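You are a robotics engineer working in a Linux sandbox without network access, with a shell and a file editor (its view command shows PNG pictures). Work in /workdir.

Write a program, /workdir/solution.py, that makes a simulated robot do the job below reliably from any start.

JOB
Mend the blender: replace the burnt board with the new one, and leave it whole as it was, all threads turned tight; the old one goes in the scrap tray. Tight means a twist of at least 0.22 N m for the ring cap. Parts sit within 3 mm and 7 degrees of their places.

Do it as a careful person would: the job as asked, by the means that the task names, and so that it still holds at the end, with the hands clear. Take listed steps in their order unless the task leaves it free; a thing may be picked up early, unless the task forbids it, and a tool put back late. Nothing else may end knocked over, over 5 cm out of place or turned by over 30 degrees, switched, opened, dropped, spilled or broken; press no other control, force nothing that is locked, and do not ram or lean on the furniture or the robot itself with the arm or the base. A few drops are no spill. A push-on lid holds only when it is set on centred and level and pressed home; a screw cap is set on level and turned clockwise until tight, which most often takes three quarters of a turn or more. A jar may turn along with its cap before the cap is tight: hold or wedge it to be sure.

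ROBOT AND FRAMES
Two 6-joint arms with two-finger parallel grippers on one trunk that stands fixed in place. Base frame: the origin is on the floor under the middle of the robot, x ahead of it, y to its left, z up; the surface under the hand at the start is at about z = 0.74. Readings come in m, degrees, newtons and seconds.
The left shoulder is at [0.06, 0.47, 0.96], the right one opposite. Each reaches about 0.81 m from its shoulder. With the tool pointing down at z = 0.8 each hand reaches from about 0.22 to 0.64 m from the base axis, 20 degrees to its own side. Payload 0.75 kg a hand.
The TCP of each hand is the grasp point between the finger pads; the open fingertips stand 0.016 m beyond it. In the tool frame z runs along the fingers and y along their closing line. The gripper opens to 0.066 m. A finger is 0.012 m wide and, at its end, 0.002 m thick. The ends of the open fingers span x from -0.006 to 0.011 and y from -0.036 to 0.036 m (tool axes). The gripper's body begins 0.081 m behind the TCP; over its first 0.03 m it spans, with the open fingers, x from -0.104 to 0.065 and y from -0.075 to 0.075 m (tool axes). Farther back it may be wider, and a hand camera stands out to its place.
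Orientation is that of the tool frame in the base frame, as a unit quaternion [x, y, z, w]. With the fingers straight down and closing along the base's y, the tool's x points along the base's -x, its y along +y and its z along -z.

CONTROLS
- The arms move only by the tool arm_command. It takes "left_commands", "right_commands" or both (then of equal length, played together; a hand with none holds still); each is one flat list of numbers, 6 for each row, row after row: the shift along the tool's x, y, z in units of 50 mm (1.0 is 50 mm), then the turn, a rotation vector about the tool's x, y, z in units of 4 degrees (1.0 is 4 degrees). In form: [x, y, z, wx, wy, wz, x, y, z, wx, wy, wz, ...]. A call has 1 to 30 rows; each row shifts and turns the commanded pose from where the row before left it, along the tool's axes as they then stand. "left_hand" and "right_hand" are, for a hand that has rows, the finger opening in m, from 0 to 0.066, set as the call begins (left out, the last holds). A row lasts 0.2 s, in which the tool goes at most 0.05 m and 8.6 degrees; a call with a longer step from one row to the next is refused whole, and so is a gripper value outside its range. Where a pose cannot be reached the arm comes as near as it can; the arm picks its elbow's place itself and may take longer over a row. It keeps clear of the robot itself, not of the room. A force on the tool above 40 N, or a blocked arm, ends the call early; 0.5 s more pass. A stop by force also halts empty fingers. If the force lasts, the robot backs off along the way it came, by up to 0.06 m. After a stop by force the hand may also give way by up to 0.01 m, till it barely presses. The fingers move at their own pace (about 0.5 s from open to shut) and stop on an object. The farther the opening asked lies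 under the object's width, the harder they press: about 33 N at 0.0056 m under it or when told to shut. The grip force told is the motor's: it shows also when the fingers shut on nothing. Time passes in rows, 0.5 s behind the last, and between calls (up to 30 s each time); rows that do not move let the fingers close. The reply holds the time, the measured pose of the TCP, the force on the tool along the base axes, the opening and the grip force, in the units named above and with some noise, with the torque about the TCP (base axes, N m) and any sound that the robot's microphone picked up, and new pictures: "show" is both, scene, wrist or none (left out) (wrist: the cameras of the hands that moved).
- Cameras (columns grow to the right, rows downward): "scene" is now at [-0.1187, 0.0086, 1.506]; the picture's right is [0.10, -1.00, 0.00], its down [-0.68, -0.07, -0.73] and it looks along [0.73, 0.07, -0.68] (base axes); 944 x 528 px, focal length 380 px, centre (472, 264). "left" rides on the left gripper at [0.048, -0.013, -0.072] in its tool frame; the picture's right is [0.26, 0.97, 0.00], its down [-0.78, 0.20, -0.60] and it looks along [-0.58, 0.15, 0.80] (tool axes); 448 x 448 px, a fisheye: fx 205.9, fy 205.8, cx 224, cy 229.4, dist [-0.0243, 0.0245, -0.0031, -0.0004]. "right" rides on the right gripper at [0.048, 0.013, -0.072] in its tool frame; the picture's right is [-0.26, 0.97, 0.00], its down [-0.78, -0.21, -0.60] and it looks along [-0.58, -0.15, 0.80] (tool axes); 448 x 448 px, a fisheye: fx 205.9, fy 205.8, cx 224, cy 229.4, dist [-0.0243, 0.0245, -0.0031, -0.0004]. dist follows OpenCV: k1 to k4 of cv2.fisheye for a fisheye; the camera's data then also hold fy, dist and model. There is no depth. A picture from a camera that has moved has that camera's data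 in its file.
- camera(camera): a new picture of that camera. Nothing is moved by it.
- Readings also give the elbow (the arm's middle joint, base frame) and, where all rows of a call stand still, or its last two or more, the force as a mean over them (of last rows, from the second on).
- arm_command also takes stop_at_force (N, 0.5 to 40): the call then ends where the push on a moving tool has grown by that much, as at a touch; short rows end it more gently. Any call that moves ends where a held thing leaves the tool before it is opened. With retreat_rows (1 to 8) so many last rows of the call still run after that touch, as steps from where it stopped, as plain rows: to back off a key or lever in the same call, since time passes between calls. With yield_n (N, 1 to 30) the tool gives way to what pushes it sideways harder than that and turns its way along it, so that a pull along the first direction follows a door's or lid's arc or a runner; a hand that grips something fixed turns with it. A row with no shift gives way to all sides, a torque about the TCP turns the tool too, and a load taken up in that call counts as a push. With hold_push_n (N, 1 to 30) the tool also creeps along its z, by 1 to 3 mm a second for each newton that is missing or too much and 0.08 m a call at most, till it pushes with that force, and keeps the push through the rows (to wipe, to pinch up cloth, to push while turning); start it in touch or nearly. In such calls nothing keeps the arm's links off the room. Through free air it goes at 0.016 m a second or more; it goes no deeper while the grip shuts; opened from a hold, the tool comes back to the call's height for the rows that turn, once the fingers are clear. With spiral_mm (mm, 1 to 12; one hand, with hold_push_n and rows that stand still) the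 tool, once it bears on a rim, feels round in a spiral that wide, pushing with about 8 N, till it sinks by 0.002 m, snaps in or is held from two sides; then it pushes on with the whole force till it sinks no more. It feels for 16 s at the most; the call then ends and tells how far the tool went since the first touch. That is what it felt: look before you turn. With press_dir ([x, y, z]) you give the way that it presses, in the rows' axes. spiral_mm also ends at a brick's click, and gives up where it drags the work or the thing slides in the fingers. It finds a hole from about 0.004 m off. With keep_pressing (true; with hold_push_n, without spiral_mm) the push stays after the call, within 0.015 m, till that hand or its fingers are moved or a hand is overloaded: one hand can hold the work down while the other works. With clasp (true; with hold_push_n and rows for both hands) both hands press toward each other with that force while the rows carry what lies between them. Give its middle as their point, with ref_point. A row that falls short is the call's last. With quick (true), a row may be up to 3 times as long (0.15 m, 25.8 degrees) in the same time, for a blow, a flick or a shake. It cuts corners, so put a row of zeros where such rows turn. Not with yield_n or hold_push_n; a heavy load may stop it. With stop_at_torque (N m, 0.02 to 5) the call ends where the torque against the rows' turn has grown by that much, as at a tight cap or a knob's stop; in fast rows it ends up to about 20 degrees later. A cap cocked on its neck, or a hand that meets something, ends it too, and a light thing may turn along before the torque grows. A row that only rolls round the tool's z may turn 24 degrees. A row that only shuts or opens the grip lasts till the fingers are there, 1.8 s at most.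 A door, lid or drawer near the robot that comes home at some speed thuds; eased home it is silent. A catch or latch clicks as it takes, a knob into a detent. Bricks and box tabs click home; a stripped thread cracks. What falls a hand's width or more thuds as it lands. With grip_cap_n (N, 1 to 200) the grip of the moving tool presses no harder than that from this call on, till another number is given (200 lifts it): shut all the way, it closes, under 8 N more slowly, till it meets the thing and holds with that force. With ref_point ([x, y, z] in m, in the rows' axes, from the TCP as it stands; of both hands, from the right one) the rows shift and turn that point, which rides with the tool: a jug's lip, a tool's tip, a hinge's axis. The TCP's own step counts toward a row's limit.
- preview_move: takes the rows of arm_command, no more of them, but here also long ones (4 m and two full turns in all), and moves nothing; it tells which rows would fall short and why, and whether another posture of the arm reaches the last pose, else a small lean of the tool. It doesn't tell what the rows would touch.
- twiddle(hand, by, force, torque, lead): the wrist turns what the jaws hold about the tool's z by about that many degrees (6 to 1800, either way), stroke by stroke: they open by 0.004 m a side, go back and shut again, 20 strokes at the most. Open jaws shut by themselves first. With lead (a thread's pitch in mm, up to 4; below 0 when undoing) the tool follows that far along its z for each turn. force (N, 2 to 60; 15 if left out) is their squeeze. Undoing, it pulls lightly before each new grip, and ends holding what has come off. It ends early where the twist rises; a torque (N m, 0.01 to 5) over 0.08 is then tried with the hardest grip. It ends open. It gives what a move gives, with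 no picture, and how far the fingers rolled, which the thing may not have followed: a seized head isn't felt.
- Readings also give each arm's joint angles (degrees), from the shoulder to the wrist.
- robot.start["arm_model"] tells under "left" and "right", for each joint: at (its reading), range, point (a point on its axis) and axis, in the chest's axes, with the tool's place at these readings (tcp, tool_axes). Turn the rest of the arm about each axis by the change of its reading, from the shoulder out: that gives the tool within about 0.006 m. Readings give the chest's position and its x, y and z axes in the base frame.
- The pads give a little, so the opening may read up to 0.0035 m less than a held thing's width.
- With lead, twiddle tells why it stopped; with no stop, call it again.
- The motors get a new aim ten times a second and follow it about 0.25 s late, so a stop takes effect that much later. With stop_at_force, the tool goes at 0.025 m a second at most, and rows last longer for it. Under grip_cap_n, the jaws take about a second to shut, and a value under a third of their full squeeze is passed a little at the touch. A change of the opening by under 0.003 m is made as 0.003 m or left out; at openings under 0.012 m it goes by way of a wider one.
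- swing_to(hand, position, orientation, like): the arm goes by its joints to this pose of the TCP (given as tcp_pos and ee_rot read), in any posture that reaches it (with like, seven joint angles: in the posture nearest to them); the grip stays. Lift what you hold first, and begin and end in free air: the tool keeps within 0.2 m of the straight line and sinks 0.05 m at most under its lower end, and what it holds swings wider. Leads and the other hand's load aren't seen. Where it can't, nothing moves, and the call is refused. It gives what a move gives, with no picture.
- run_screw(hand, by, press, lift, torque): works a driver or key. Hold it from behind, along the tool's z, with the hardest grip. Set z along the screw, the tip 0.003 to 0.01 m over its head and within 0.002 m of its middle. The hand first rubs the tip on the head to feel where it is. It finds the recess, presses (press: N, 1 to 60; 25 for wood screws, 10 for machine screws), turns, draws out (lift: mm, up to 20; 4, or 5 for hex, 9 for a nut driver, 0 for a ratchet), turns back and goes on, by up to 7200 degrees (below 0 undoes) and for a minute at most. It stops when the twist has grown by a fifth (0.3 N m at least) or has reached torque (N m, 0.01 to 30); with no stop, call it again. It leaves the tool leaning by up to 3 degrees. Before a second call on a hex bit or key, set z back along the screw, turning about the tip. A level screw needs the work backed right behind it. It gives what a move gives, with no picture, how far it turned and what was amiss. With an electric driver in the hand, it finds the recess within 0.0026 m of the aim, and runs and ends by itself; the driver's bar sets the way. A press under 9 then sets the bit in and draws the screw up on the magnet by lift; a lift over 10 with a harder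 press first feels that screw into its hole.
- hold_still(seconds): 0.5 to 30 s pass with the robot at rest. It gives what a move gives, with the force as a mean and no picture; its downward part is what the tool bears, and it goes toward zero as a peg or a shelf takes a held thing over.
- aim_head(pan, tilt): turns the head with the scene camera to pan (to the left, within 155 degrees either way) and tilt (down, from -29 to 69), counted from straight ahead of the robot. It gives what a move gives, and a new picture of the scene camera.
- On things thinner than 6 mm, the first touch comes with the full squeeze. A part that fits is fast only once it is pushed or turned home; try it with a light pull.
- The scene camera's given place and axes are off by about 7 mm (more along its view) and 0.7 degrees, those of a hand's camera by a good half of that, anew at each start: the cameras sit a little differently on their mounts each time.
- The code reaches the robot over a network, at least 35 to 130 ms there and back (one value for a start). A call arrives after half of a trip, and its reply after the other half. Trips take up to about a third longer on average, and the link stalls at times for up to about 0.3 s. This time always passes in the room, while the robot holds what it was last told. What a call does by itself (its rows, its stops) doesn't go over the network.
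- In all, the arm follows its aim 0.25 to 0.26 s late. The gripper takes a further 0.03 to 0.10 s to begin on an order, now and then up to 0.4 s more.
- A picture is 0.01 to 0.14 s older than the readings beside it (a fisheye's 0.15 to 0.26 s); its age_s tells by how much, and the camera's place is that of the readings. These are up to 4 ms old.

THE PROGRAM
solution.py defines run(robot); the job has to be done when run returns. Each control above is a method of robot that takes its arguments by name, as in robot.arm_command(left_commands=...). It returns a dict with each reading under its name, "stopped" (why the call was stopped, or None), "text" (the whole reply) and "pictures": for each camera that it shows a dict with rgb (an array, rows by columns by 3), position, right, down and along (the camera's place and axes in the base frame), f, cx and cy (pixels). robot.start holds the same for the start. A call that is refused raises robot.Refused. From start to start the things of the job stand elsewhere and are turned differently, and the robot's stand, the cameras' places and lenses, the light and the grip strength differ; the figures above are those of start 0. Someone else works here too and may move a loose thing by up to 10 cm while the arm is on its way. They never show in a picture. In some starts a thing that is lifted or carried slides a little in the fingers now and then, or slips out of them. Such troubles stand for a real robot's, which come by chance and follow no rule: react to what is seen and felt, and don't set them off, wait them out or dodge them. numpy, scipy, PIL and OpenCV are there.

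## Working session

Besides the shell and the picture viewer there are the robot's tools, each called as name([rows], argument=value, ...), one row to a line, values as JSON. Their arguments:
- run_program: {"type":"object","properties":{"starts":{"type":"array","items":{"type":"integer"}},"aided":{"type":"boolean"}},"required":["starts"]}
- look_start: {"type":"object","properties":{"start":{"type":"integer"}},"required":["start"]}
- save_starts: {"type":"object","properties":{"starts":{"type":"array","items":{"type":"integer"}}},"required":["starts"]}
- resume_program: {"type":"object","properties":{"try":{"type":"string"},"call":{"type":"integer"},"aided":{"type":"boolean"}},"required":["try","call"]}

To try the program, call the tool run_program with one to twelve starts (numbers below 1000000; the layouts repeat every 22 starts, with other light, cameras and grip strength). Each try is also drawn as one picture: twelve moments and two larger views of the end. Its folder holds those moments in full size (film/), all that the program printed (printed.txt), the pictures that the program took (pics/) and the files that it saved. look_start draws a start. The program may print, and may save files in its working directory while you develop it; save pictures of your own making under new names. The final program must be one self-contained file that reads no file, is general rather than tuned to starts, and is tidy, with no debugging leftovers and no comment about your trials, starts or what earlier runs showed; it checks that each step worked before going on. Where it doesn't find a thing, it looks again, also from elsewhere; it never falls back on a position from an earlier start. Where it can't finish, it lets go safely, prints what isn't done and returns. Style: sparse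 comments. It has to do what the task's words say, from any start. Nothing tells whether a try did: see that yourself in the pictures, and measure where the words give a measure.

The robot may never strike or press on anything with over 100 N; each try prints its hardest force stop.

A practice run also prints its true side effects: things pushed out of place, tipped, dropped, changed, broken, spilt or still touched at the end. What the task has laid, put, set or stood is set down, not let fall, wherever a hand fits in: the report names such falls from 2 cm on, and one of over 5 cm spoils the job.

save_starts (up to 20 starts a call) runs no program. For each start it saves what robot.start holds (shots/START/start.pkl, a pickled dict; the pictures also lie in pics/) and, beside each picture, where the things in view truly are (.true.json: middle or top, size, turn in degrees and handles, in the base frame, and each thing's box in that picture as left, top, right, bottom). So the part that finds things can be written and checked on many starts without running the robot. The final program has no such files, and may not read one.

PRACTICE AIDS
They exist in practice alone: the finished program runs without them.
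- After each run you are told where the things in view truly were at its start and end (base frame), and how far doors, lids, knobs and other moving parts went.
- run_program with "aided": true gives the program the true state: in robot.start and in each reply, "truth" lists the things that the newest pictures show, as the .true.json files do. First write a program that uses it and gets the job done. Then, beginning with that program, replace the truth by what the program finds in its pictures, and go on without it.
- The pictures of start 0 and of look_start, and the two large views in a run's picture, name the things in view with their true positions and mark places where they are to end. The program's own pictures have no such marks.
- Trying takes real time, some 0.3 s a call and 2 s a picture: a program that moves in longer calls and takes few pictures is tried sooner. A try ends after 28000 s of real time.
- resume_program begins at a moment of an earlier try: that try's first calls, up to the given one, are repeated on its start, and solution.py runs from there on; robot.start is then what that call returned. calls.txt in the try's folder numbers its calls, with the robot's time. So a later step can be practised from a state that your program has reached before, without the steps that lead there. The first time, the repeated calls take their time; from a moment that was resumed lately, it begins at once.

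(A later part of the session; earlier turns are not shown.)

```bash
cd /workdir && cat src/40_calib.py src/50_bench.py; cat dev/core.py dev/stub.py dev/build.py
```

```text
def finger_outline(width):
    """The edges of the fingertips that a hand camera sees, in tool axes."""
    a, b, dark = np.array([0.0086, width / 2, 0.0163]), np.array([-0.0013, width / 2, 0.0163]), [0.5, -1, 0]
    inner, outer, c = np.array([-0.345, 0.093, -1]), np.array([0.203, 0.436, -1]), a + EY * 0.0016
    one = np.vstack([edge(a - EX * 0.0012, b + EX * 0.0012, dark, 6), edge(b + inner * 0.002, b + inner * 0.03, dark, 9),
                     edge(c + outer * 0.022, c + outer * 0.002, dark, 9)])
    return np.vstack([one, one * [1, -1, 1, -1, 1, -1, 1, 1, 1]])


def find_fingers(arm, shots):
    """Shifts the hand camera to where the fingers appear as they do in the pictures."""
    shifts = lattice(*[np.arange(-0.014, 0.0141, step) for step in (0.001, 0.001, 0.002)])
    score = np.zeros(len(shifts))
    for shot in shots[:8]:
        outline = finger_outline(shot.width)
        _, normal = trace(lambda P: shot.pixels((P - arm.eye[0]) @ arm.eye[1]), outline)
        uv = shot.pixels((outline[:, :3] - arm.eye[0] - shifts[:, None]) @ arm.eye[1])
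        dark = cv2.GaussianBlur(shot.image @ np.float32(outline[0, 6:]), (0, 0), 1.2)
        score += np.tanh((shot.sample(uv + 2 * normal, dark) - shot.sample(uv - 2 * normal, dark)) / 20).mean(1)
    arm.eye = arm.eye[0] + shifts[score.argmax()], arm.eye[1]
    for shot in shots:
        shot.cover_hand()


def matched_rays(shots):
    """Features seen in two pictures: the pictures' numbers and the rays in camera axes."""
    sift, found, pairs, rays = cv2.SIFT_create(contrastThreshold=0.012, nOctaveLayers=4), [], [], []
    for shot in shots:
        keys, marks = sift.detectAndCompute(cv2.cvtColor(shot.lens["rgb"], cv2.COLOR_RGB2GRAY), shot.mask)
        found.append((np.array([key.pt for key in keys]) - 0.25, np.sqrt(marks / marks.sum(1, keepdims=True))))
    for i, j in combinations(range(len(shots)), 2):
        alike = found[i][1] @ found[j][1].T
        other, (second, best) = alike.argmax(1), np.partition(alike, -2, axis=1)[:, -2:].T
        good = (alike.argmax(0)[other] == np.arange(len(other))) & (1 - best < 0.6 * (1 - second))
        good &= norm(found[i][0] - found[j][0][other]) > 6
        if good.sum() >= 6:
            pairs += [(i, j)] * good.sum()
            rays.append(np.stack([shots[i].rays(found[i][0][good]), shots[j].rays(found[j][0][other[good]])], 1))
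    if len(pairs) < 200:
        raise Trouble("the hand camera sees too little to calibrate the arm")
    return np.array(pairs), np.vstack(rays)


def calibrate(arm, shots):
    """Fits joint offsets and camera mount so that the pictures agree; returns points seen in them."""
    find_fingers(arm, shots)
    pairs, rays = matched_rays(shots)
    outlines = [finger_outline(shot.width) for shot in shots]
    eye, spread = arm.eye, np.r_[0.012, 0.012, 0.07, 0.07, 0.07, [0.003] * 3, [0.008] * 3, 0.3, 0.01]

    def crossings():
        """By how many pixels matched rays miss each other, where they meet, and whether that is well defined."""
        c, C = map(np.array, zip(*[shot.camera() for shot in shots]))
        c, w = c[pairs], np.einsum("nkij,nkj->nki", C[pairs], rays)
        across, normal = np.cross((c[:, 1] - c[:, 0])[:, None], w), np.cross(w[:, 0], w[:, 1])
        depth = (across[:, ::-1] * normal[:, None]).sum(2) / norm(normal)[:, None]**2
        return ((across[:, 0] * w[:, 1]).sum(1) / norm(norm(across)) * shots[0].lens["f"],
                (c + w * depth[..., None]).mean(1), (norm(normal) > 0.25) & (depth.min(1) > 0.05) & (depth.max(1) < 0.6))

    def in_hand(points):
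        return shots[0].pixels((points - arm.eye[0]) @ arm.eye[1])

    def misfit(x):
        arm.offset[1:], arm.eye, arm.shift[2] = x[:5], (eye[0] + x[5:8], turn(x[8:11]) @ eye[1]), x[12]
        gaps, cloud, _ = crossings()
        return np.r_[gaps, (cloud[on_table, 2] - TABLE) / 0.003, ((in_hand(points) - seen) * normals).sum(1) + x[11],
                     0.5 * x / spread]

    x, on_table = np.r_[arm.offset[1:], np.zeros(7), arm.shift[2]], []
    for scale, band in ((6, 0), (2, 0.025), (1, 0.008), (0.6, 0.005), (0.5, 0)):
        rows = []
        for shot, outline in zip(shots, outlines):
            uv, normal = trace(in_hand, outline)
            uv, strength = nearest_edges(shot, uv, normal, outline[:, 6:], min(scale + 1.5, 4))
            rows.append(np.hstack([outline[:, :3], uv, normal])[strength > 8])
        points, seen, normals = np.hsplit(np.vstack(rows), [3, 5])
        x = least_squares(misfit, x, loss="cauchy", f_scale=scale, x_scale=spread, max_nfev=25).x
        agree = abs(misfit(x)[:len(pairs)]) < 3 * scale
        pairs, rays = pairs[agree], rays[agree]
        _, cloud, sure = crossings()
        on_table = np.flatnonzero(sure & (abs(cloud[:, 2] - TABLE) < band))
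        on_table = on_table[np.unique((cloud[on_table, :2] / 0.025).round(), axis=0, return_index=True)[1]]
    if len(pairs) < 250:
        raise Trouble(f"the {arm.side} arm could not be calibrated")
    return cloud[sure]


def tour(arm, number):
    """Varied poses that look down on the arm's side of the table from above all things."""
    for k in range(14 * number, 14 * number + 14):
        a, b, c, d, e = (k * np.sqrt([2, 3, 5, 7, 11]) + 0.5) % 1
        azimuth = HANDED[arm.side] * (55 * a - 5)
        sight = leaning(azimuth + 360 * c, 28 * d)[:, 2]
        R = about(sight, 240 * e - 120) @ turn(np.cross(-EZ, sight)) @ leaning(azimuth, 20 * b - 15)
        yield at_height(SHOULDER[arm.side] + heading(azimuth) * (0.3 + 0.25 * b), 1.05 + 0.04 * d), R


def raised(pose, height):
    return pose[0] + EZ * height, pose[1]


CELL = 0.01
CELLS = np.stack(np.meshgrid(np.arange(0.1, 0.8, CELL), np.arange(-0.5, 0.8, CELL), [TABLE], indexing="ij"), -1)[:, :, 0]
CEILING = lattice(np.arange(0.25, 0.9, 0.03), np.arange(-0.6, 0.7, 0.03), [0.98], [0])
PLATFORM = lattice([0.17], np.arange(-0.6, 0.61, 0.025), (0.78, 0.82), [0.04])


def bare_table(shots, near):
    """The cells that most pictures show in the colour that the table has around the given place."""
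    uv = [shot.project(CELLS) for shot in shots]
    shown = np.array([shot.shows(u) for shot, u in zip(shots, uv)])
    hue = np.diff(np.log([shot.sample(u, cv2.blur(shot.image, (3, 3))) + 5 for shot, u in zip(shots, uv)]), axis=-1)
    usual = np.median(hue[shown & (norm((CELLS - near)[..., :2]) < 0.25)], axis=0)
    return (shown & (norm(hue - usual) < 0.22)).sum(0) >= np.maximum(3, 0.4 * shown.sum(0))


class Bench:
    """The two arms and what is known of the things; looking, picking up and putting down."""

    def __init__(self, robot):
        readings = dict(robot.start)
        self.left, self.right = self.arms = [Arm(robot, readings, side) for side in ("left", "right")]
        nest = np.vstack([box(0.067, 0.075, (-0.008, 0)), box(0.067, 0.107, (-0.02, -0.019))])
        body = np.vstack([drum(0.028, (-0.1, 0)), box(0.006, 0.036, (0, 0.011)) - EX * 0.006, box(0.005, 0.005, (0, 0.09))])
        self.nest = Thing("blender", whole_blender, nest, NEST_TOP, 180, np.vstack([NEST, CROWN]))
        self.body = Thing("open body", open_body, body, BODY_TOP, 360, BODY)
        self.knob = Part("knob", KNOB, PALE, 0.0188, 0.0188, 0.013, 0.004, chrome=True)
        self.ring = Part("ring cap", RING, PALE + LIGHT / 3, 0.0257, 0.0257, 0.012, 0.0035)
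        self.shell = Part("shell", SHELL, PALE - LIGHT / 2, 0.0248, 0.028, 0.075, 0.012)
        self.board, self.burnt = Board("new board", GREEN, GOLD), Board("burnt board", -LIGHT, YELLOW)
        self.block = Thing("board block", BLOCK, box(0.044, 0.07, (-0.008, 0)), BLOCK_TOP, 180, BLOCK_EDGES)
        self.tray = Thing("scrap tray", TRAY, TRAY[:, :3] * 0.97, TRAY_TOP, 180)
        self.things = [self.nest, self.body, self.knob, self.ring, self.shell, self.board, self.burnt, self.block, self.tray]
        self.cloud, self.room = CEILING, np.zeros(CELLS.shape[:2])
        self.tours, self.close_ups = dict.fromkeys(self.arms, 0), []

    def home(self, arm):
        azimuth = -HANDED[arm.side] * 15
        return at_height(SHOULDER[arm.side] + heading(azimuth) * 0.28, 1.08), leaning(azimuth, 0)

    def held(self, arm):
        return next((thing for thing in self.things if thing.arm is arm), None)

    def standing(self, ignored=None):
        return [thing for thing in self.things if thing.p is not None and not thing.arm and thing is not ignored]

    def obstacles(self, ignored=None):
        return np.vstack([self.cloud, PLATFORM] + [thing.points() for thing in self.standing(ignored)])

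    def surroundings(self, arm):
        return np.vstack([self.obstacles()] + [other.bulk() for other in self.arms if other is not arm])

    def travel(self, arm, pose):
        thing = self.held(arm)
        arm.travel(*pose, self.surroundings(arm), thing and ConvexHull(thing.in_tool(thing.solid)))

    def retire(self, *arms):
        for arm in arms:
            if norm(arm.pose()[0] - self.home(arm)[0]) > 0.025:
                self.travel(arm, self.home(arm))

    def fits(self, arm, poses, width, obstacles, margin=0.0):
        return arm.reaches(*poses) and all(arm.clearance(arm.solve(*pose), obstacles, width) > margin for pose in poses)

    def look_around(self, arm):
        shots, obstacles = [], np.vstack([self.surroundings(arm), CEILING])
        self.tours[arm] += 1
        for k, pose in enumerate(tour(arm, self.tours[arm] - 1)):
            if self.fits(arm, [pose], OPEN, obstacles, 0.025):
                self.travel(arm, pose)
                arm.grip((OPEN, 0.03)[k % 2])
                shots.append(arm.look())
        self.retire(arm)
        return shots

    def candidates(self, thing, *views):
        """The likeliest places of a thing on the table, apart from those of other things."""
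        found = [place for shots, (rough, z, yaws) in product(filter(None, views), thing.looks)
                 for place in search(rough, shots, np.array([0.47, 0.12, z]), (0.3, 0.56), yaws[::2], count=8)]
        places, taken = [], [other.p for other in self.standing(thing) if other is not self.tray]
        if isinstance(thing, Part):
            taken += [point[:3] for other in self.standing(thing) for point in other.points()]
        for _, p, R in sorted(found, key=lambda place: -place[0]):
            if (norm((np.reshape(taken, (-1, 3)) - p) * FLAT) > 0.018).all():
                taken.append(p)
                places.append((p, R if thing.period else level(thing.R)))
        return places

    def spot_blender(self, shots):
        """The pose of the nest; from afar it looks much the same when turned by a quarter."""
        p, R = self.candidates(self.nest, shots)[0]
        starts = product(p + lattice(*[(-0.015, 0, 0.015)] * 2, [0]), [about(EZ, bearing(R[:, 0]) % 90 - yaw) for yaw in (0, 90)])
        support, p, R = best_fit(self.nest.outline, shots, starts, [0.008, 0.008, 0.003, 0.3, 0.3, 8])
        if support < 0.35:
            raise Trouble("the blender is not to be seen")
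        return p, R

    def survey(self):
        """Calibrates both arms, puts them in one frame, and finds the things and the free table."""
        clouds, views, bare = [], [], False
        for arm in self.arms:
            arm.swing(arm.solve(*self.home(arm)))
        for arm in self.arms:
            shots = self.look_around(arm)
            cloud = calibrate(arm, shots)
            p, R = self.spot_blender(shots)
            if arm is self.left:
                self.nest.p, self.nest.R = at_height(p, NEST_TOP), level(R)
            arm.shift += self.nest.p - p
            clouds.append(cloud + self.nest.p - p)
            views.append(shots)
            bare = bare | bare_table(shots, self.nest.p)
        self.room = cv2.distanceTransform(np.pad(np.uint8(bare), 1), cv2.DIST_L2, 5)[1:-1, 1:-1] * CELL
        for part, top in ((self.body, BODY_TOP), (self.shell, SHELL_TOP), (self.ring, RING_TOP), (self.knob, KNOB_TOP)):
            part.p, part.R = at_height(self.nest.p, top), self.nest.R
        for thing, seen in ((self.block, views[:1]), (self.tray, views[1:]), (self.board, views)):
            thing.p, thing.R = self.candidates(thing, *seen)[0]
        cloud = np.vstack(clouds)
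        cloud = cloud[(cloud[:, 2] > TABLE + 0.025) & (cloud[:, 0] > 0.25)]
        known = np.vstack([thing.points()[:, :3] for thing in self.standing()])
        cloud = cloud[(KDTree(known).query(cloud)[0] > 0.03) & (KDTree(cloud).query(cloud, 5)[0][:, -1] < 0.025)]
        self.cloud = np.c_[cloud, np.full(len(cloud), 0.015)]

    def vantages(self, arm, thing):
        """Two poses from which the hand camera looks steeply down on a thing from near, and from different sides."""
        obstacles, azimuth, options = self.surroundings(arm), arm.outward(thing.p), []
        screens = obstacles[norm(obstacles[:, :3] - thing.p) > 0.04]
        for back, lean, swing, roll in product((0.07, 0.11, 0.16, 0.24), (0, 15, 30, 45), (0, 45, -45), (0, 60, -60, 130, -130)):
            R = leaning(azimuth + swing, lean, roll)
            p = thing.p - R @ [0.005, 0, back]
            sight = p + R @ arm.eye[0] - thing.p
            cost = np.degrees(np.arccos(unit(sight)[2])) + 200 * back + 0.03 * abs(roll - swing) + 0.1 * lean
            options.append((cost, (p, R), sight))
        chosen = []
        for _, pose, sight in sorted(options, key=lambda option: option[0]):
            if all(unit(sight) @ unit(other) < 0.92 for _, other in chosen) and self.fits(arm, [pose], OPEN, obstacles, 0.015):
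                seen = screens[:, :3] - thing.p
                if norm(seen - np.clip(seen @ sight / (sight @ sight), 0, 1)[:, None] * sight).min() > 0.015:
                    chosen.append((pose, sight))
                    if len(chosen) == 2:
                        return [pose for pose, _ in chosen]
        return []

    def inspect(self, arm, thing):
        """Measures a thing's pose from near; tells whether it is there."""
        self.retire(*[other for other in self.arms if other is not arm])
        self.close_ups = []
        for pose in self.vantages(arm, thing):
            self.travel(arm, pose)
            if not self.close_ups:
                arm.grip(OPEN)
            self.close_ups.append(arm.look())
        return bool(self.close_ups) and thing.measure(self.close_ups)

    def whereabouts(self, thing):
        """Places to look for a thing: where it was, what is seen from there, and what is seen on looking around."""
        yield thing.p, thing.R
        yield from self.candidates(thing, self.close_ups)[:2]
        self.retire(*self.arms)
        yield from self.candidates(thing, *[self.look_around(arm) for arm in self.arms])[:4]

    def find(self, thing, arm=None):
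        """Finds a thing and measures its pose with the given arm's camera or else the nearer one's."""
        last = thing.p, thing.R
        for thing.p, thing.R in self.whereabouts(thing):
            thing.seen_by = arm or min(self.arms, key=lambda arm: norm(thing.p - SHOULDER[arm.side]) - 0.05 * (arm is self.left))
            if self.inspect(thing.seen_by, thing):
                return
        thing.p, thing.R = last
        raise Trouble(f"the {thing.name} is not to be found")

    def glance(self, shot, thing, height=0.0007):
        """Corrects a thing's pose by one picture."""
        if not thing.fit([shot], [(thing.p, thing.R)], [0.002, 0.002, height, 0.4, 0.4, 1.5], 0.33):
            raise Trouble(f"the {thing.name} is not where it was")

    def check_hold(self, thing):
        """Makes sure that a thing is still in the fingers, and measures how it sits there; returns the picture."""
        arm, shot = thing.arm, thing.arm.look()
        if not thing.gripped():
            raise Trouble(f"the {thing.name} has left the fingers")
        thing.centre()
        thing.follow()
        thing.measure_held(shot)
        thing.attach(arm)
        return shot

    def take(self, arm, thing, grasp, aim=None):
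        """Comes down on a thing from above and grips it, aiming with the hand camera at it or at what it stands in."""
        aim, width = aim or thing, thing.span(grasp)
        self.travel(arm, raised(hand(thing.p, thing.R, grasp), 0.04))
        arm.grip(min(width + 0.018, OPEN))
        arm.settle(*raised(hand(thing.p, thing.R, grasp), 0.032), 0.003)
        before = aim.p
        self.glance(arm.look(), aim)
        if aim is not thing:
            thing.p = thing.p + aim.p - before
        pose = hand(thing.p, thing.R, grasp)
        arm.settle(*raised(pose, 0.018), 0.002)
        if arm.lower(*pose) > 0.004:
            raise Trouble(f"the fingers do not get down beside the {thing.name}")
        arm.relax()
        thing.width = arm.grip(0)
        if not -0.007 < thing.width - width < 0.003:
            thing.seated &= thing.width > 0.005
            raise Trouble(f"the fingers have not got the {thing.name}")
        arm.relax()
        thing.attach(arm)

    def lift(self, thing, way, step=0.006):
        arm = thing.arm
        arm.clearing = arm.pose()[0] + way, arm.pose()[1]
        arm.line(*arm.clearing, step)
        if not thing.gripped():
            raise Trouble(f"the {thing.name} has left the fingers")
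        thing.seated = False

    def let_go(self, thing, p, R, seated=True):
        """Leaves a thing in the given pose."""
        arm = thing.arm
        arm.relax()
        thing.p, thing.R, thing.seated, thing.arm = p, R, seated, None
        arm.grip(min(thing.width + 0.016, OPEN))
        arm.rise(arm.pose()[0][2] + 0.033)

    def put(self, thing, p, R, into=None):
        """Sets a thing down by touch."""
        arm = thing.arm
        self.travel(arm, raised(hand(p, R, thing.grasp), 0.045))
        shot = self.check_hold(thing)
        if into:
            self.glance(shot, into, 0.002)
        pose = hand(p, R, thing.grasp)
        arm.settle(*raised(pose, 0.016), 0.003)
        if arm.lower(*pose, -0.016) > 0.014:
            raise Trouble(f"the {thing.name} does not get down")
        self.let_go(thing, p, R, False)

    def spots(self, near, room, ignored=None):
        """Free places on the table, the nearest first."""
        cells = CELLS[::3, ::3][self.room[::3, ::3] > 0.055]
        taken = np.vstack([thing.points()[:, :2] for thing in self.standing(ignored)])
        cells = cells[KDTree(taken).query(cells[:, :2])[0] > room]
        return cells[norm((cells - near)[:, :2]).argsort()]
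import os,glob,pickle,sys,time,traceback,functools
for f in sorted(glob.glob('/workdir/src/*.py')): exec(compile(open(f).read(),f,'exec'))
np.set_printoptions(precision=4, suppress=True, linewidth=200)
VERB=[0];COUNT=[0];TAG=[''];LOG=[None];DEPTH=[0];JOB=[None]
def log(*a):
    if LOG[0]: print('  '*DEPTH[0]+' '.join(str(x) for x in a),file=LOG[0],flush=True)
def mm(v): return '('+' '.join('%.1f'%(x*1e3) for x in np.ravel(v))+')'
def ang(R): return '[yaw %.1f z %s]'%(bearing(R[:,0]) if abs(R[2,0])<.7 else bearing(R[:,2]),np.degrees(np.arcsin(R[2].clip(-1,1))).round(1))
TRUE={'knob':'top knob','shell':'handle shell','open body':'blender body','blender':'blender body'}
def truth(r,name):
    for t in r.get('truth') or []:
        if t['name']==TRUE.get(name,name) and 'centre' in t: return t
def tr(thing):
    t=truth(JOB[0].left.readings,thing.name)
    return '' if not t else 'TRUE %s yaw %s tilt %s z %s'%(t['centre'],t['yaw'],t['tilt'],t['foot_top_z'])
def say(thing): return thing.name+(' ?' if thing.p is None else ' '+mm(thing.p)+ang(thing.R))+' '+tr(thing)
def dump(shot,readings,tag):
    a=shot.arm;j=JOB[0]
    d=dict(pic=shot.lens,cam=a.side if a else 'scene',tag=tag,truth=readings.get('truth'),read={k:v for k,v in readings.items() if k not in('pictures','text','truth')},cal=a and (a.offset.copy(),a.shift.copy(),a.eye),
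           things=j and {t.name:(t.p,t.R,t.grasp if t.arm else None) for t in j.things})
    pickle.dump(d,open(f'p{COUNT[0]:03d}_{d["cam"]}_{tag}.pkl','wb'));shot.name=COUNT[0];COUNT[0]+=1
_look=Arm.look
def look(self):
    s=_look(self);f=sys._getframe(1)
    while f.f_code.co_name in('wrapper','look'): f=f.f_back
    t=f.f_locals.get('thing') or f.f_locals.get('part');dump(s,self.readings,f.f_code.co_name.strip('<>').replace('_','')+('-'+t.name.split()[0] if t else ''));log('pic',s.name);return s
Arm.look=look
def traced(cls,name,before=None,after=None):
    g=getattr(cls,name)
    def wrapper(self,*a,**k):
        if before: log(name,before(self,*a,**k))
        DEPTH[0]+=bool(before)
        try: r=g(self,*a,**k)
        finally: DEPTH[0]-=bool(before)
        if after: log(name,'->',after(self,r,*a,**k))
        return r
    wrapper.__name__=name;setattr(cls,name,wrapper)
def instrument():
    F=lambda s:'F %s Tz %.2f'%(s.read('wrist_force'),s.read('wrist_torque')[2])
    traced(Arm,'line',after=lambda s,r,p,*a,**k:s.side[0]+' '+mm(p)+' err '+mm(r)+' '+F(s)+(' lag %s'%(np.degrees(s.joints()-s.command).round(2)) if VERB[0] else ''))
    traced(Arm,'lower',lambda s,p,*a,**k:mm(p),lambda s,r,*a,**k:mm(r))
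    traced(Arm,'grip',after=lambda s,r,*a,**k:'%s %s %.4f %sN'%(s.side[0],a,r,s.read('grip_force')))
    traced(Arm,'travel',after=lambda s,r,p,*a,**k:s.side[0]+' '+mm(p)+' err '+mm(s.pose()[0]-p)+' q '+str(np.degrees(s.joints()).round()))
    traced(Job,'wind',after=lambda s,r,g,a,b,*x,**k:tr(s.ring)[25:40]+tr(s.shell)[25:40]+'%d %d off %s '%(a,b,mm(s.left.pose()[0]+s.left.pose()[1]@PAD-s.ring.p-g[0]))+F(s.left)+' T6 %.2f'%(s.left.read('wrist_torque')@s.left.pose()[1][:,2])+' lag6 %.1f w %.4f'%(np.degrees(s.left.joints()-s.left.command)[5],s.left.read('grip_width')))
    for n in 'inspect glance take close_on'.split():
        if hasattr(Job,n): traced(Job,n,lambda s,a,t,*x,**k:say(t),lambda s,r,a,t,*x,**k:'%s %s'%(r,say(t)))
    for n in 'find check_hold put seat pull_off let_go'.split():
        if hasattr(Job,n): traced(Job,n,lambda s,t,*x,**k:t.name+(' grasp '+mm(t.grasp[0]) if t.arm else ''),lambda s,r,t,*x,**k:'%s %s'%('' if isinstance(r,Shot) else r,say(t))+(' grasp '+mm(t.grasp[0]) if t.arm else ''))
    for n in('refine','search','calibrate'):
        def w(*a,_g=globals()[n],_n=n,**k):
            r=_g(*a,**k)
            if _n=='refine': log('refine %.2f'%r[0],'moved',mm(r[1]-a[2]),np.degrees(rotvec(a[3].T@r[2])).round(1))
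            elif _n=='search': log('search',[('%.2f'%x[0],mm(x[1]),round(bearing(x[2][:,0]))) for x in r])
            else: log('calibrate',np.degrees(a[0].offset).round(1),mm(a[0].shift),mm(a[0].eye[0]),len(r))
            return r
        globals()[n]=w
class Proxy:
    def __init__(s,robot,n=0): s.robot,s.n,s.start,s.Refused=robot,n,robot.start,robot.Refused
    def __getattr__(s,k):
        def f(**kw):
            try: r=getattr(s.robot,k)(**kw);s.n+=1
            except s.Refused as e: s.n+=1;log('!! refused',k,str(e)[:200]);raise
            for l in r['text'].splitlines():
                if l.split(':')[0] not in r or l.startswith('heard'): log('!!',l[:300])
            if r.get('stopped'): log('!! stopped',r['stopped'])
            return r
        return f
def checkpoint(job,robot,name):
    keep=job.close_ups;job.close_ups=[]
    for a in job.arms: a.robot=None
    r=job.left.readings;pics=r.pop('pictures',None)
    pickle.dump((robot.n,job),open(f'ck_{name}.pkl','wb'));log('== CHECKPOINT',name,'call',robot.n,'t',r['t'],'real %.0f'%(time.time()-T0),'cpu %.0f'%time.process_time())
    job.close_ups=keep;r['pictures']=pics
    for a in job.arms: a.robot=robot
T0=time.time()
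def develop(robot,resume=None,until=None,extra=None,begin=None,prepare=None):
    LOG[0]=open('log.txt','w');instrument();robot=Proxy(robot);first=None
    if robot.start['t']>1 and not resume:
        best=[]
        for f in glob.glob('/workdir/runs/*/log.txt'):
            for l in open(f):
                if 'CHECKPOINT' in l: w=l.split();best.append((abs(float(w[6])-robot.start['t']),f.split('/')[-2],w[2]))
        def gap(b):
            r=pickle.load(open('/workdir/runs/%s/ck_%s.pkl'%b[1:],'rb'))[1].left.readings
            return b[0]*.001+sum(norm(np.subtract(r[k],robot.start[k])) for k in('left_tcp_pos','right_tcp_pos'))
        resume=min(sorted(best)[:6],key=gap)[1:];print('resuming',resume)
    if resume:
        robot.n,job=pickle.load(open('/workdir/runs/%s/ck_%s.pkl'%resume,'rb'));first=resume[1];job.left.readings.update(robot.start)
        for a in job.arms: a.robot=robot
        fresh=Job(type('R',(),dict(start=pickle.load(open('/workdir/shots/0/start.pkl','rb')))))
        for a,b in zip(job.things,fresh.things):
            a.__class__=b.__class__;a.outline,a.rough,a.solid=b.outline,b.rough,b.solid
            for k in("looks","outlines","diameter","depth"):
                if hasattr(b,k): setattr(a,k,getattr(b,k))
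            for k,v in b.__dict__.items(): a.__dict__.setdefault(k,v)
        for k,v in fresh.__dict__.items(): job.__dict__.setdefault(k,v)
    else: job=Job(robot)
    JOB[0]=job;steps=job.steps();names=[s.__name__ for s in steps];first=begin or first
    if prepare: prepare(job,robot)
    try:
        for step in steps[names.index(first) if first else 0:]:
            checkpoint(job,robot,step.__name__)
            if step.__name__==until: break
            if not job.persist(step): raise Trouble('given up')
        if extra: extra(job,robot)
        print('DONE',job.left.readings['t'],robot.n,COUNT[0])
    except Exception as e:
        log(traceback.format_exc());print('FAILED in',step.__name__,repr(e)[:200]);job.left.look()
def loadshots(pats,arms=None,cal=False):
    """shots from saved pictures; arms are shared per side"""
    arms={} if arms is None else arms;out=[]
    for pat in [pats] if isinstance(pats,str) else pats:
        for f in sorted(glob.glob(pat)):
            d=pickle.load(open(f,'rb'));h=d['cam'];a=None
            if h!='scene':
                r=dict(d['read'],pictures={h:d['pic']})
                if h not in arms: arms[h]=Arm(None,r,h)
                a=arms[h];a.readings=r
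                if cal: a.offset,a.shift,a.eye=d['cal']
            s=Shot(d['pic'],a);s.truth=d['truth'];s.name=f;s.things=d.get('things');out.append(s)
    return out
def rect(shot,p,R,w,h,step=.0001):
    G=np.stack(np.meshgrid(np.arange(-w/2,w/2,step),np.arange(h/2,-h/2,-step),[0]),-1)[:,:,0]
    im=cv2.remap(shot.lens['rgb'][...,::-1].copy(),np.float32(shot.project(G@R.T+p)),None,cv2.INTER_CUBIC)
    for k in np.arange(-int(w/.01),int(w/.01)+1)*.005:
        X=int((k+w/2)/step);cv2.line(im,(X,0),(X,8),(0,255,255));cv2.putText(im,'%d'%round(k*1e3),(X-8,20),0,.35,(0,255,255))
    for k in np.arange(-int(h/.01),int(h/.01)+1)*.005:
        Y=int((h/2-k)/step);cv2.line(im,(0,Y),(8,Y),(0,255,255));cv2.putText(im,'%d'%round(k*1e3),(10,Y+4),0,.35,(0,255,255))
    return im
def over(shot,outline,p,R,size=120,px=400,text=''):
    uv=shot.project(placed(outline,p,R)[:,:3]);c=np.median(uv,0);size=max(size,int(np.ptp(uv,axis=0).max()*1.25));size=min(size,440);sc=px/size
    M=np.array([[sc,0,px/2-sc*c[0]],[0,sc,px/2-sc*c[1]]]);im=cv2.warpAffine(shot.lens['rgb'][...,::-1].copy(),M,(px,px),flags=cv2.INTER_CUBIC)
    for u,ok in zip(uv@M[:,:2].T+M[:,2],shot.shows(uv)): cv2.circle(im,tuple(np.int32(np.clip(u,-999,999)*16)),20,(255,0,255) if ok else (255,255,0),-1,cv2.LINE_AA,4)
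    cv2.putText(im,text,(3,14),0,.45,(0,255,255));return im
import sys; sys.path.insert(0,'/workdir/dev')
from core import *
def run(robot): develop(robot)
import glob,re
s='\n\n'.join(open(f).read().strip('\n')+'\n' for f in sorted(glob.glob('/workdir/src/*.py')))
s=re.sub(r'^ *log\(.*\n','',s,flags=re.M)
s=re.sub(r'\n{4,}','\n\n\n',s)
open('/workdir/solution.py','w').write(s);compile(s,'solution.py','exec');print(s.count('\n'),'lines; longest',max(map(len,s.splitlines())))
```

```bash
cd /workdir && cat dev/seats.py; python dev/seats.py 074 075 | cut -c1-220
```

```text
import sys,glob,re,collections
D=collections.defaultdict(list)
for n in sys.argv[1:]:
  for f in sorted(glob.glob(f'runs/{n}_*/log.txt')):
    cur=None
    for l in open(f):
        w=l.split()
        if not w: continue
        if w[0]=='==': step=w[2]
        if w[0]=='seat' and w[1]!='->': cur=[];D[step].append((f.split('/')[1][:3]+'/'+f.split('/')[1][9:],cur))
        elif w[0]=='seat' or 'Trouble' in l: cur=None
        elif cur is not None and w[0]=='lower' and w[1]=='->': cur.append(float(w[2][1:-1]))
for k,v in D.items():
    print(k,'first try:',' '.join('%.1f'%x for x in sorted(c[0] for n,c in v if len(c)==1)))
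    print('   more:',[(n,c) for n,c in v if len(c)!=1])
stand_board first try: -2.7 -2.5 -2.5 -2.3 -2.3 -2.3 -2.2 -2.2 -2.0 -2.0 -2.0 -1.9 -1.9 -1.8 -1.8 -1.7 -1.6 -1.3
   more: [('074/4', [11.1, -0.6]), ('074/47', [8.7, -2.2]), ('074/49', [10.0, -1.6]), ('074/51', [9.7, -1.9]), ('075/117', [9.7, 10.5, -1.8]), ('075/128', [9.2, 9.8, -1.7])]
fit_board first try: 1.0 1.2 1.4 1.4 1.5 1.7 1.9 2.1 2.1 2.2 2.2 2.2 2.2 2.4 2.6 2.7 2.8 3.4 3.6 3.7 3.8
   more: [('074/46', [16.1, 14.7, 1.2]), ('075/117', [5.9, 2.5]), ('075/119', [7.7, 17.3, 17.1, 5.2, 16.3, 5.4, 6.2, 5.4, 5.0, 6.9, 16.6, 8.6]), ('075/119', [13.1, 15.9, 17.1]), ('075/119', [])]
fit_shell first try: 0.8 0.8 0.9 1.0 1.1 1.2 1.3 1.3 1.5 1.7 1.8 1.9 1.9 2.0 2.0 2.2 2.4 2.4 2.6 3.3
   more: [('074/44', [5.4, 5.0, 6.1, 4.2]), ('074/46', [5.0, 8.4, 1.2]), ('074/56', [5.9, 5.8, 6.1, 1.9])]
fit_ring first try: -0.7 -0.7 -0.5 -0.4 -0.2 -0.2 -0.2 -0.1 0.1 0.2 0.2 0.2 0.3 0.4 0.4 0.4 0.5 0.5 0.8 0.8 0.9 1.1
   more: []
fit_knob first try: -1.3 0.3 0.6 0.7 0.8 0.8 0.9 1.0 1.2 1.4 1.5 1.5 1.5 1.6 1.7 1.8 1.8 1.9 2.0 2.1 2.2 2.3
   more: []
```

```bash
cd /workdir && cat dev/lg.sh dev/sm.py; ls runs | tail -14; grep -n "Trouble:" runs/075_start126/log.txt runs/075_start121/log.txt runs/075_start122/log.txt
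```

```text
#!/bin/bash
# lg.sh run from [to]: log between checkpoints
awk -v a="CHECKPOINT $2" -v b="CHECKPOINT ${3:-zzz}" 'index($0,a){p=1} index($0,b){if(p){print;exit}} p' /workdir/runs/$1/log.txt | grep -v "^  File\|^    [~^ ]*[~^]$\|try: r=g" | cut -c1-${W:-190}
"""summary of runs: python dev/sm.py 064"""
import sys,glob,re
for d in sorted(glob.glob('/workdir/runs/%s_*'%sys.argv[1]),key=lambda d:int(d.split('start')[1])):
    print('##',d.split('/')[-1],' | '.join(l.strip()[:110] for l in open(d+'/printed.txt'))[:900])
    try: L=open(d+'/log.txt').read().splitlines()
    except OSError: continue
    step=''
    for l in L:
        if 'CHECKPOINT' in l: step=l.split()[2]
        if '!!' in l and not re.search('heard: (pop|snap)$',l): print('   ',step,l.strip()[:170])
    print('   ',' '.join(l.strip() for l in L if l.strip().startswith(('sits','mounted','pull '))).replace('sits ','').replace('  ',' ')[:600])
074_start56
074_start61
075_start111
075_start113
075_start117
075_start119
075_start121
075_start122
075_start123
075_start124
075_start126
075_start127
075_start128
075_start45
runs/075_start126/log.txt:615:core.Trouble: the burnt board does not lie well
runs/075_start126/log.txt:704:core.Trouble: the burnt board does not lie well
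runs/075_start126/log.txt:793:core.Trouble: the burnt board does not lie well
runs/075_start121/log.txt:194:core.Trouble: the left arm finds no way to [0.388 0.215 0.802]
runs/075_start122/log.txt:814:core.Trouble: the shell is not where it was
```

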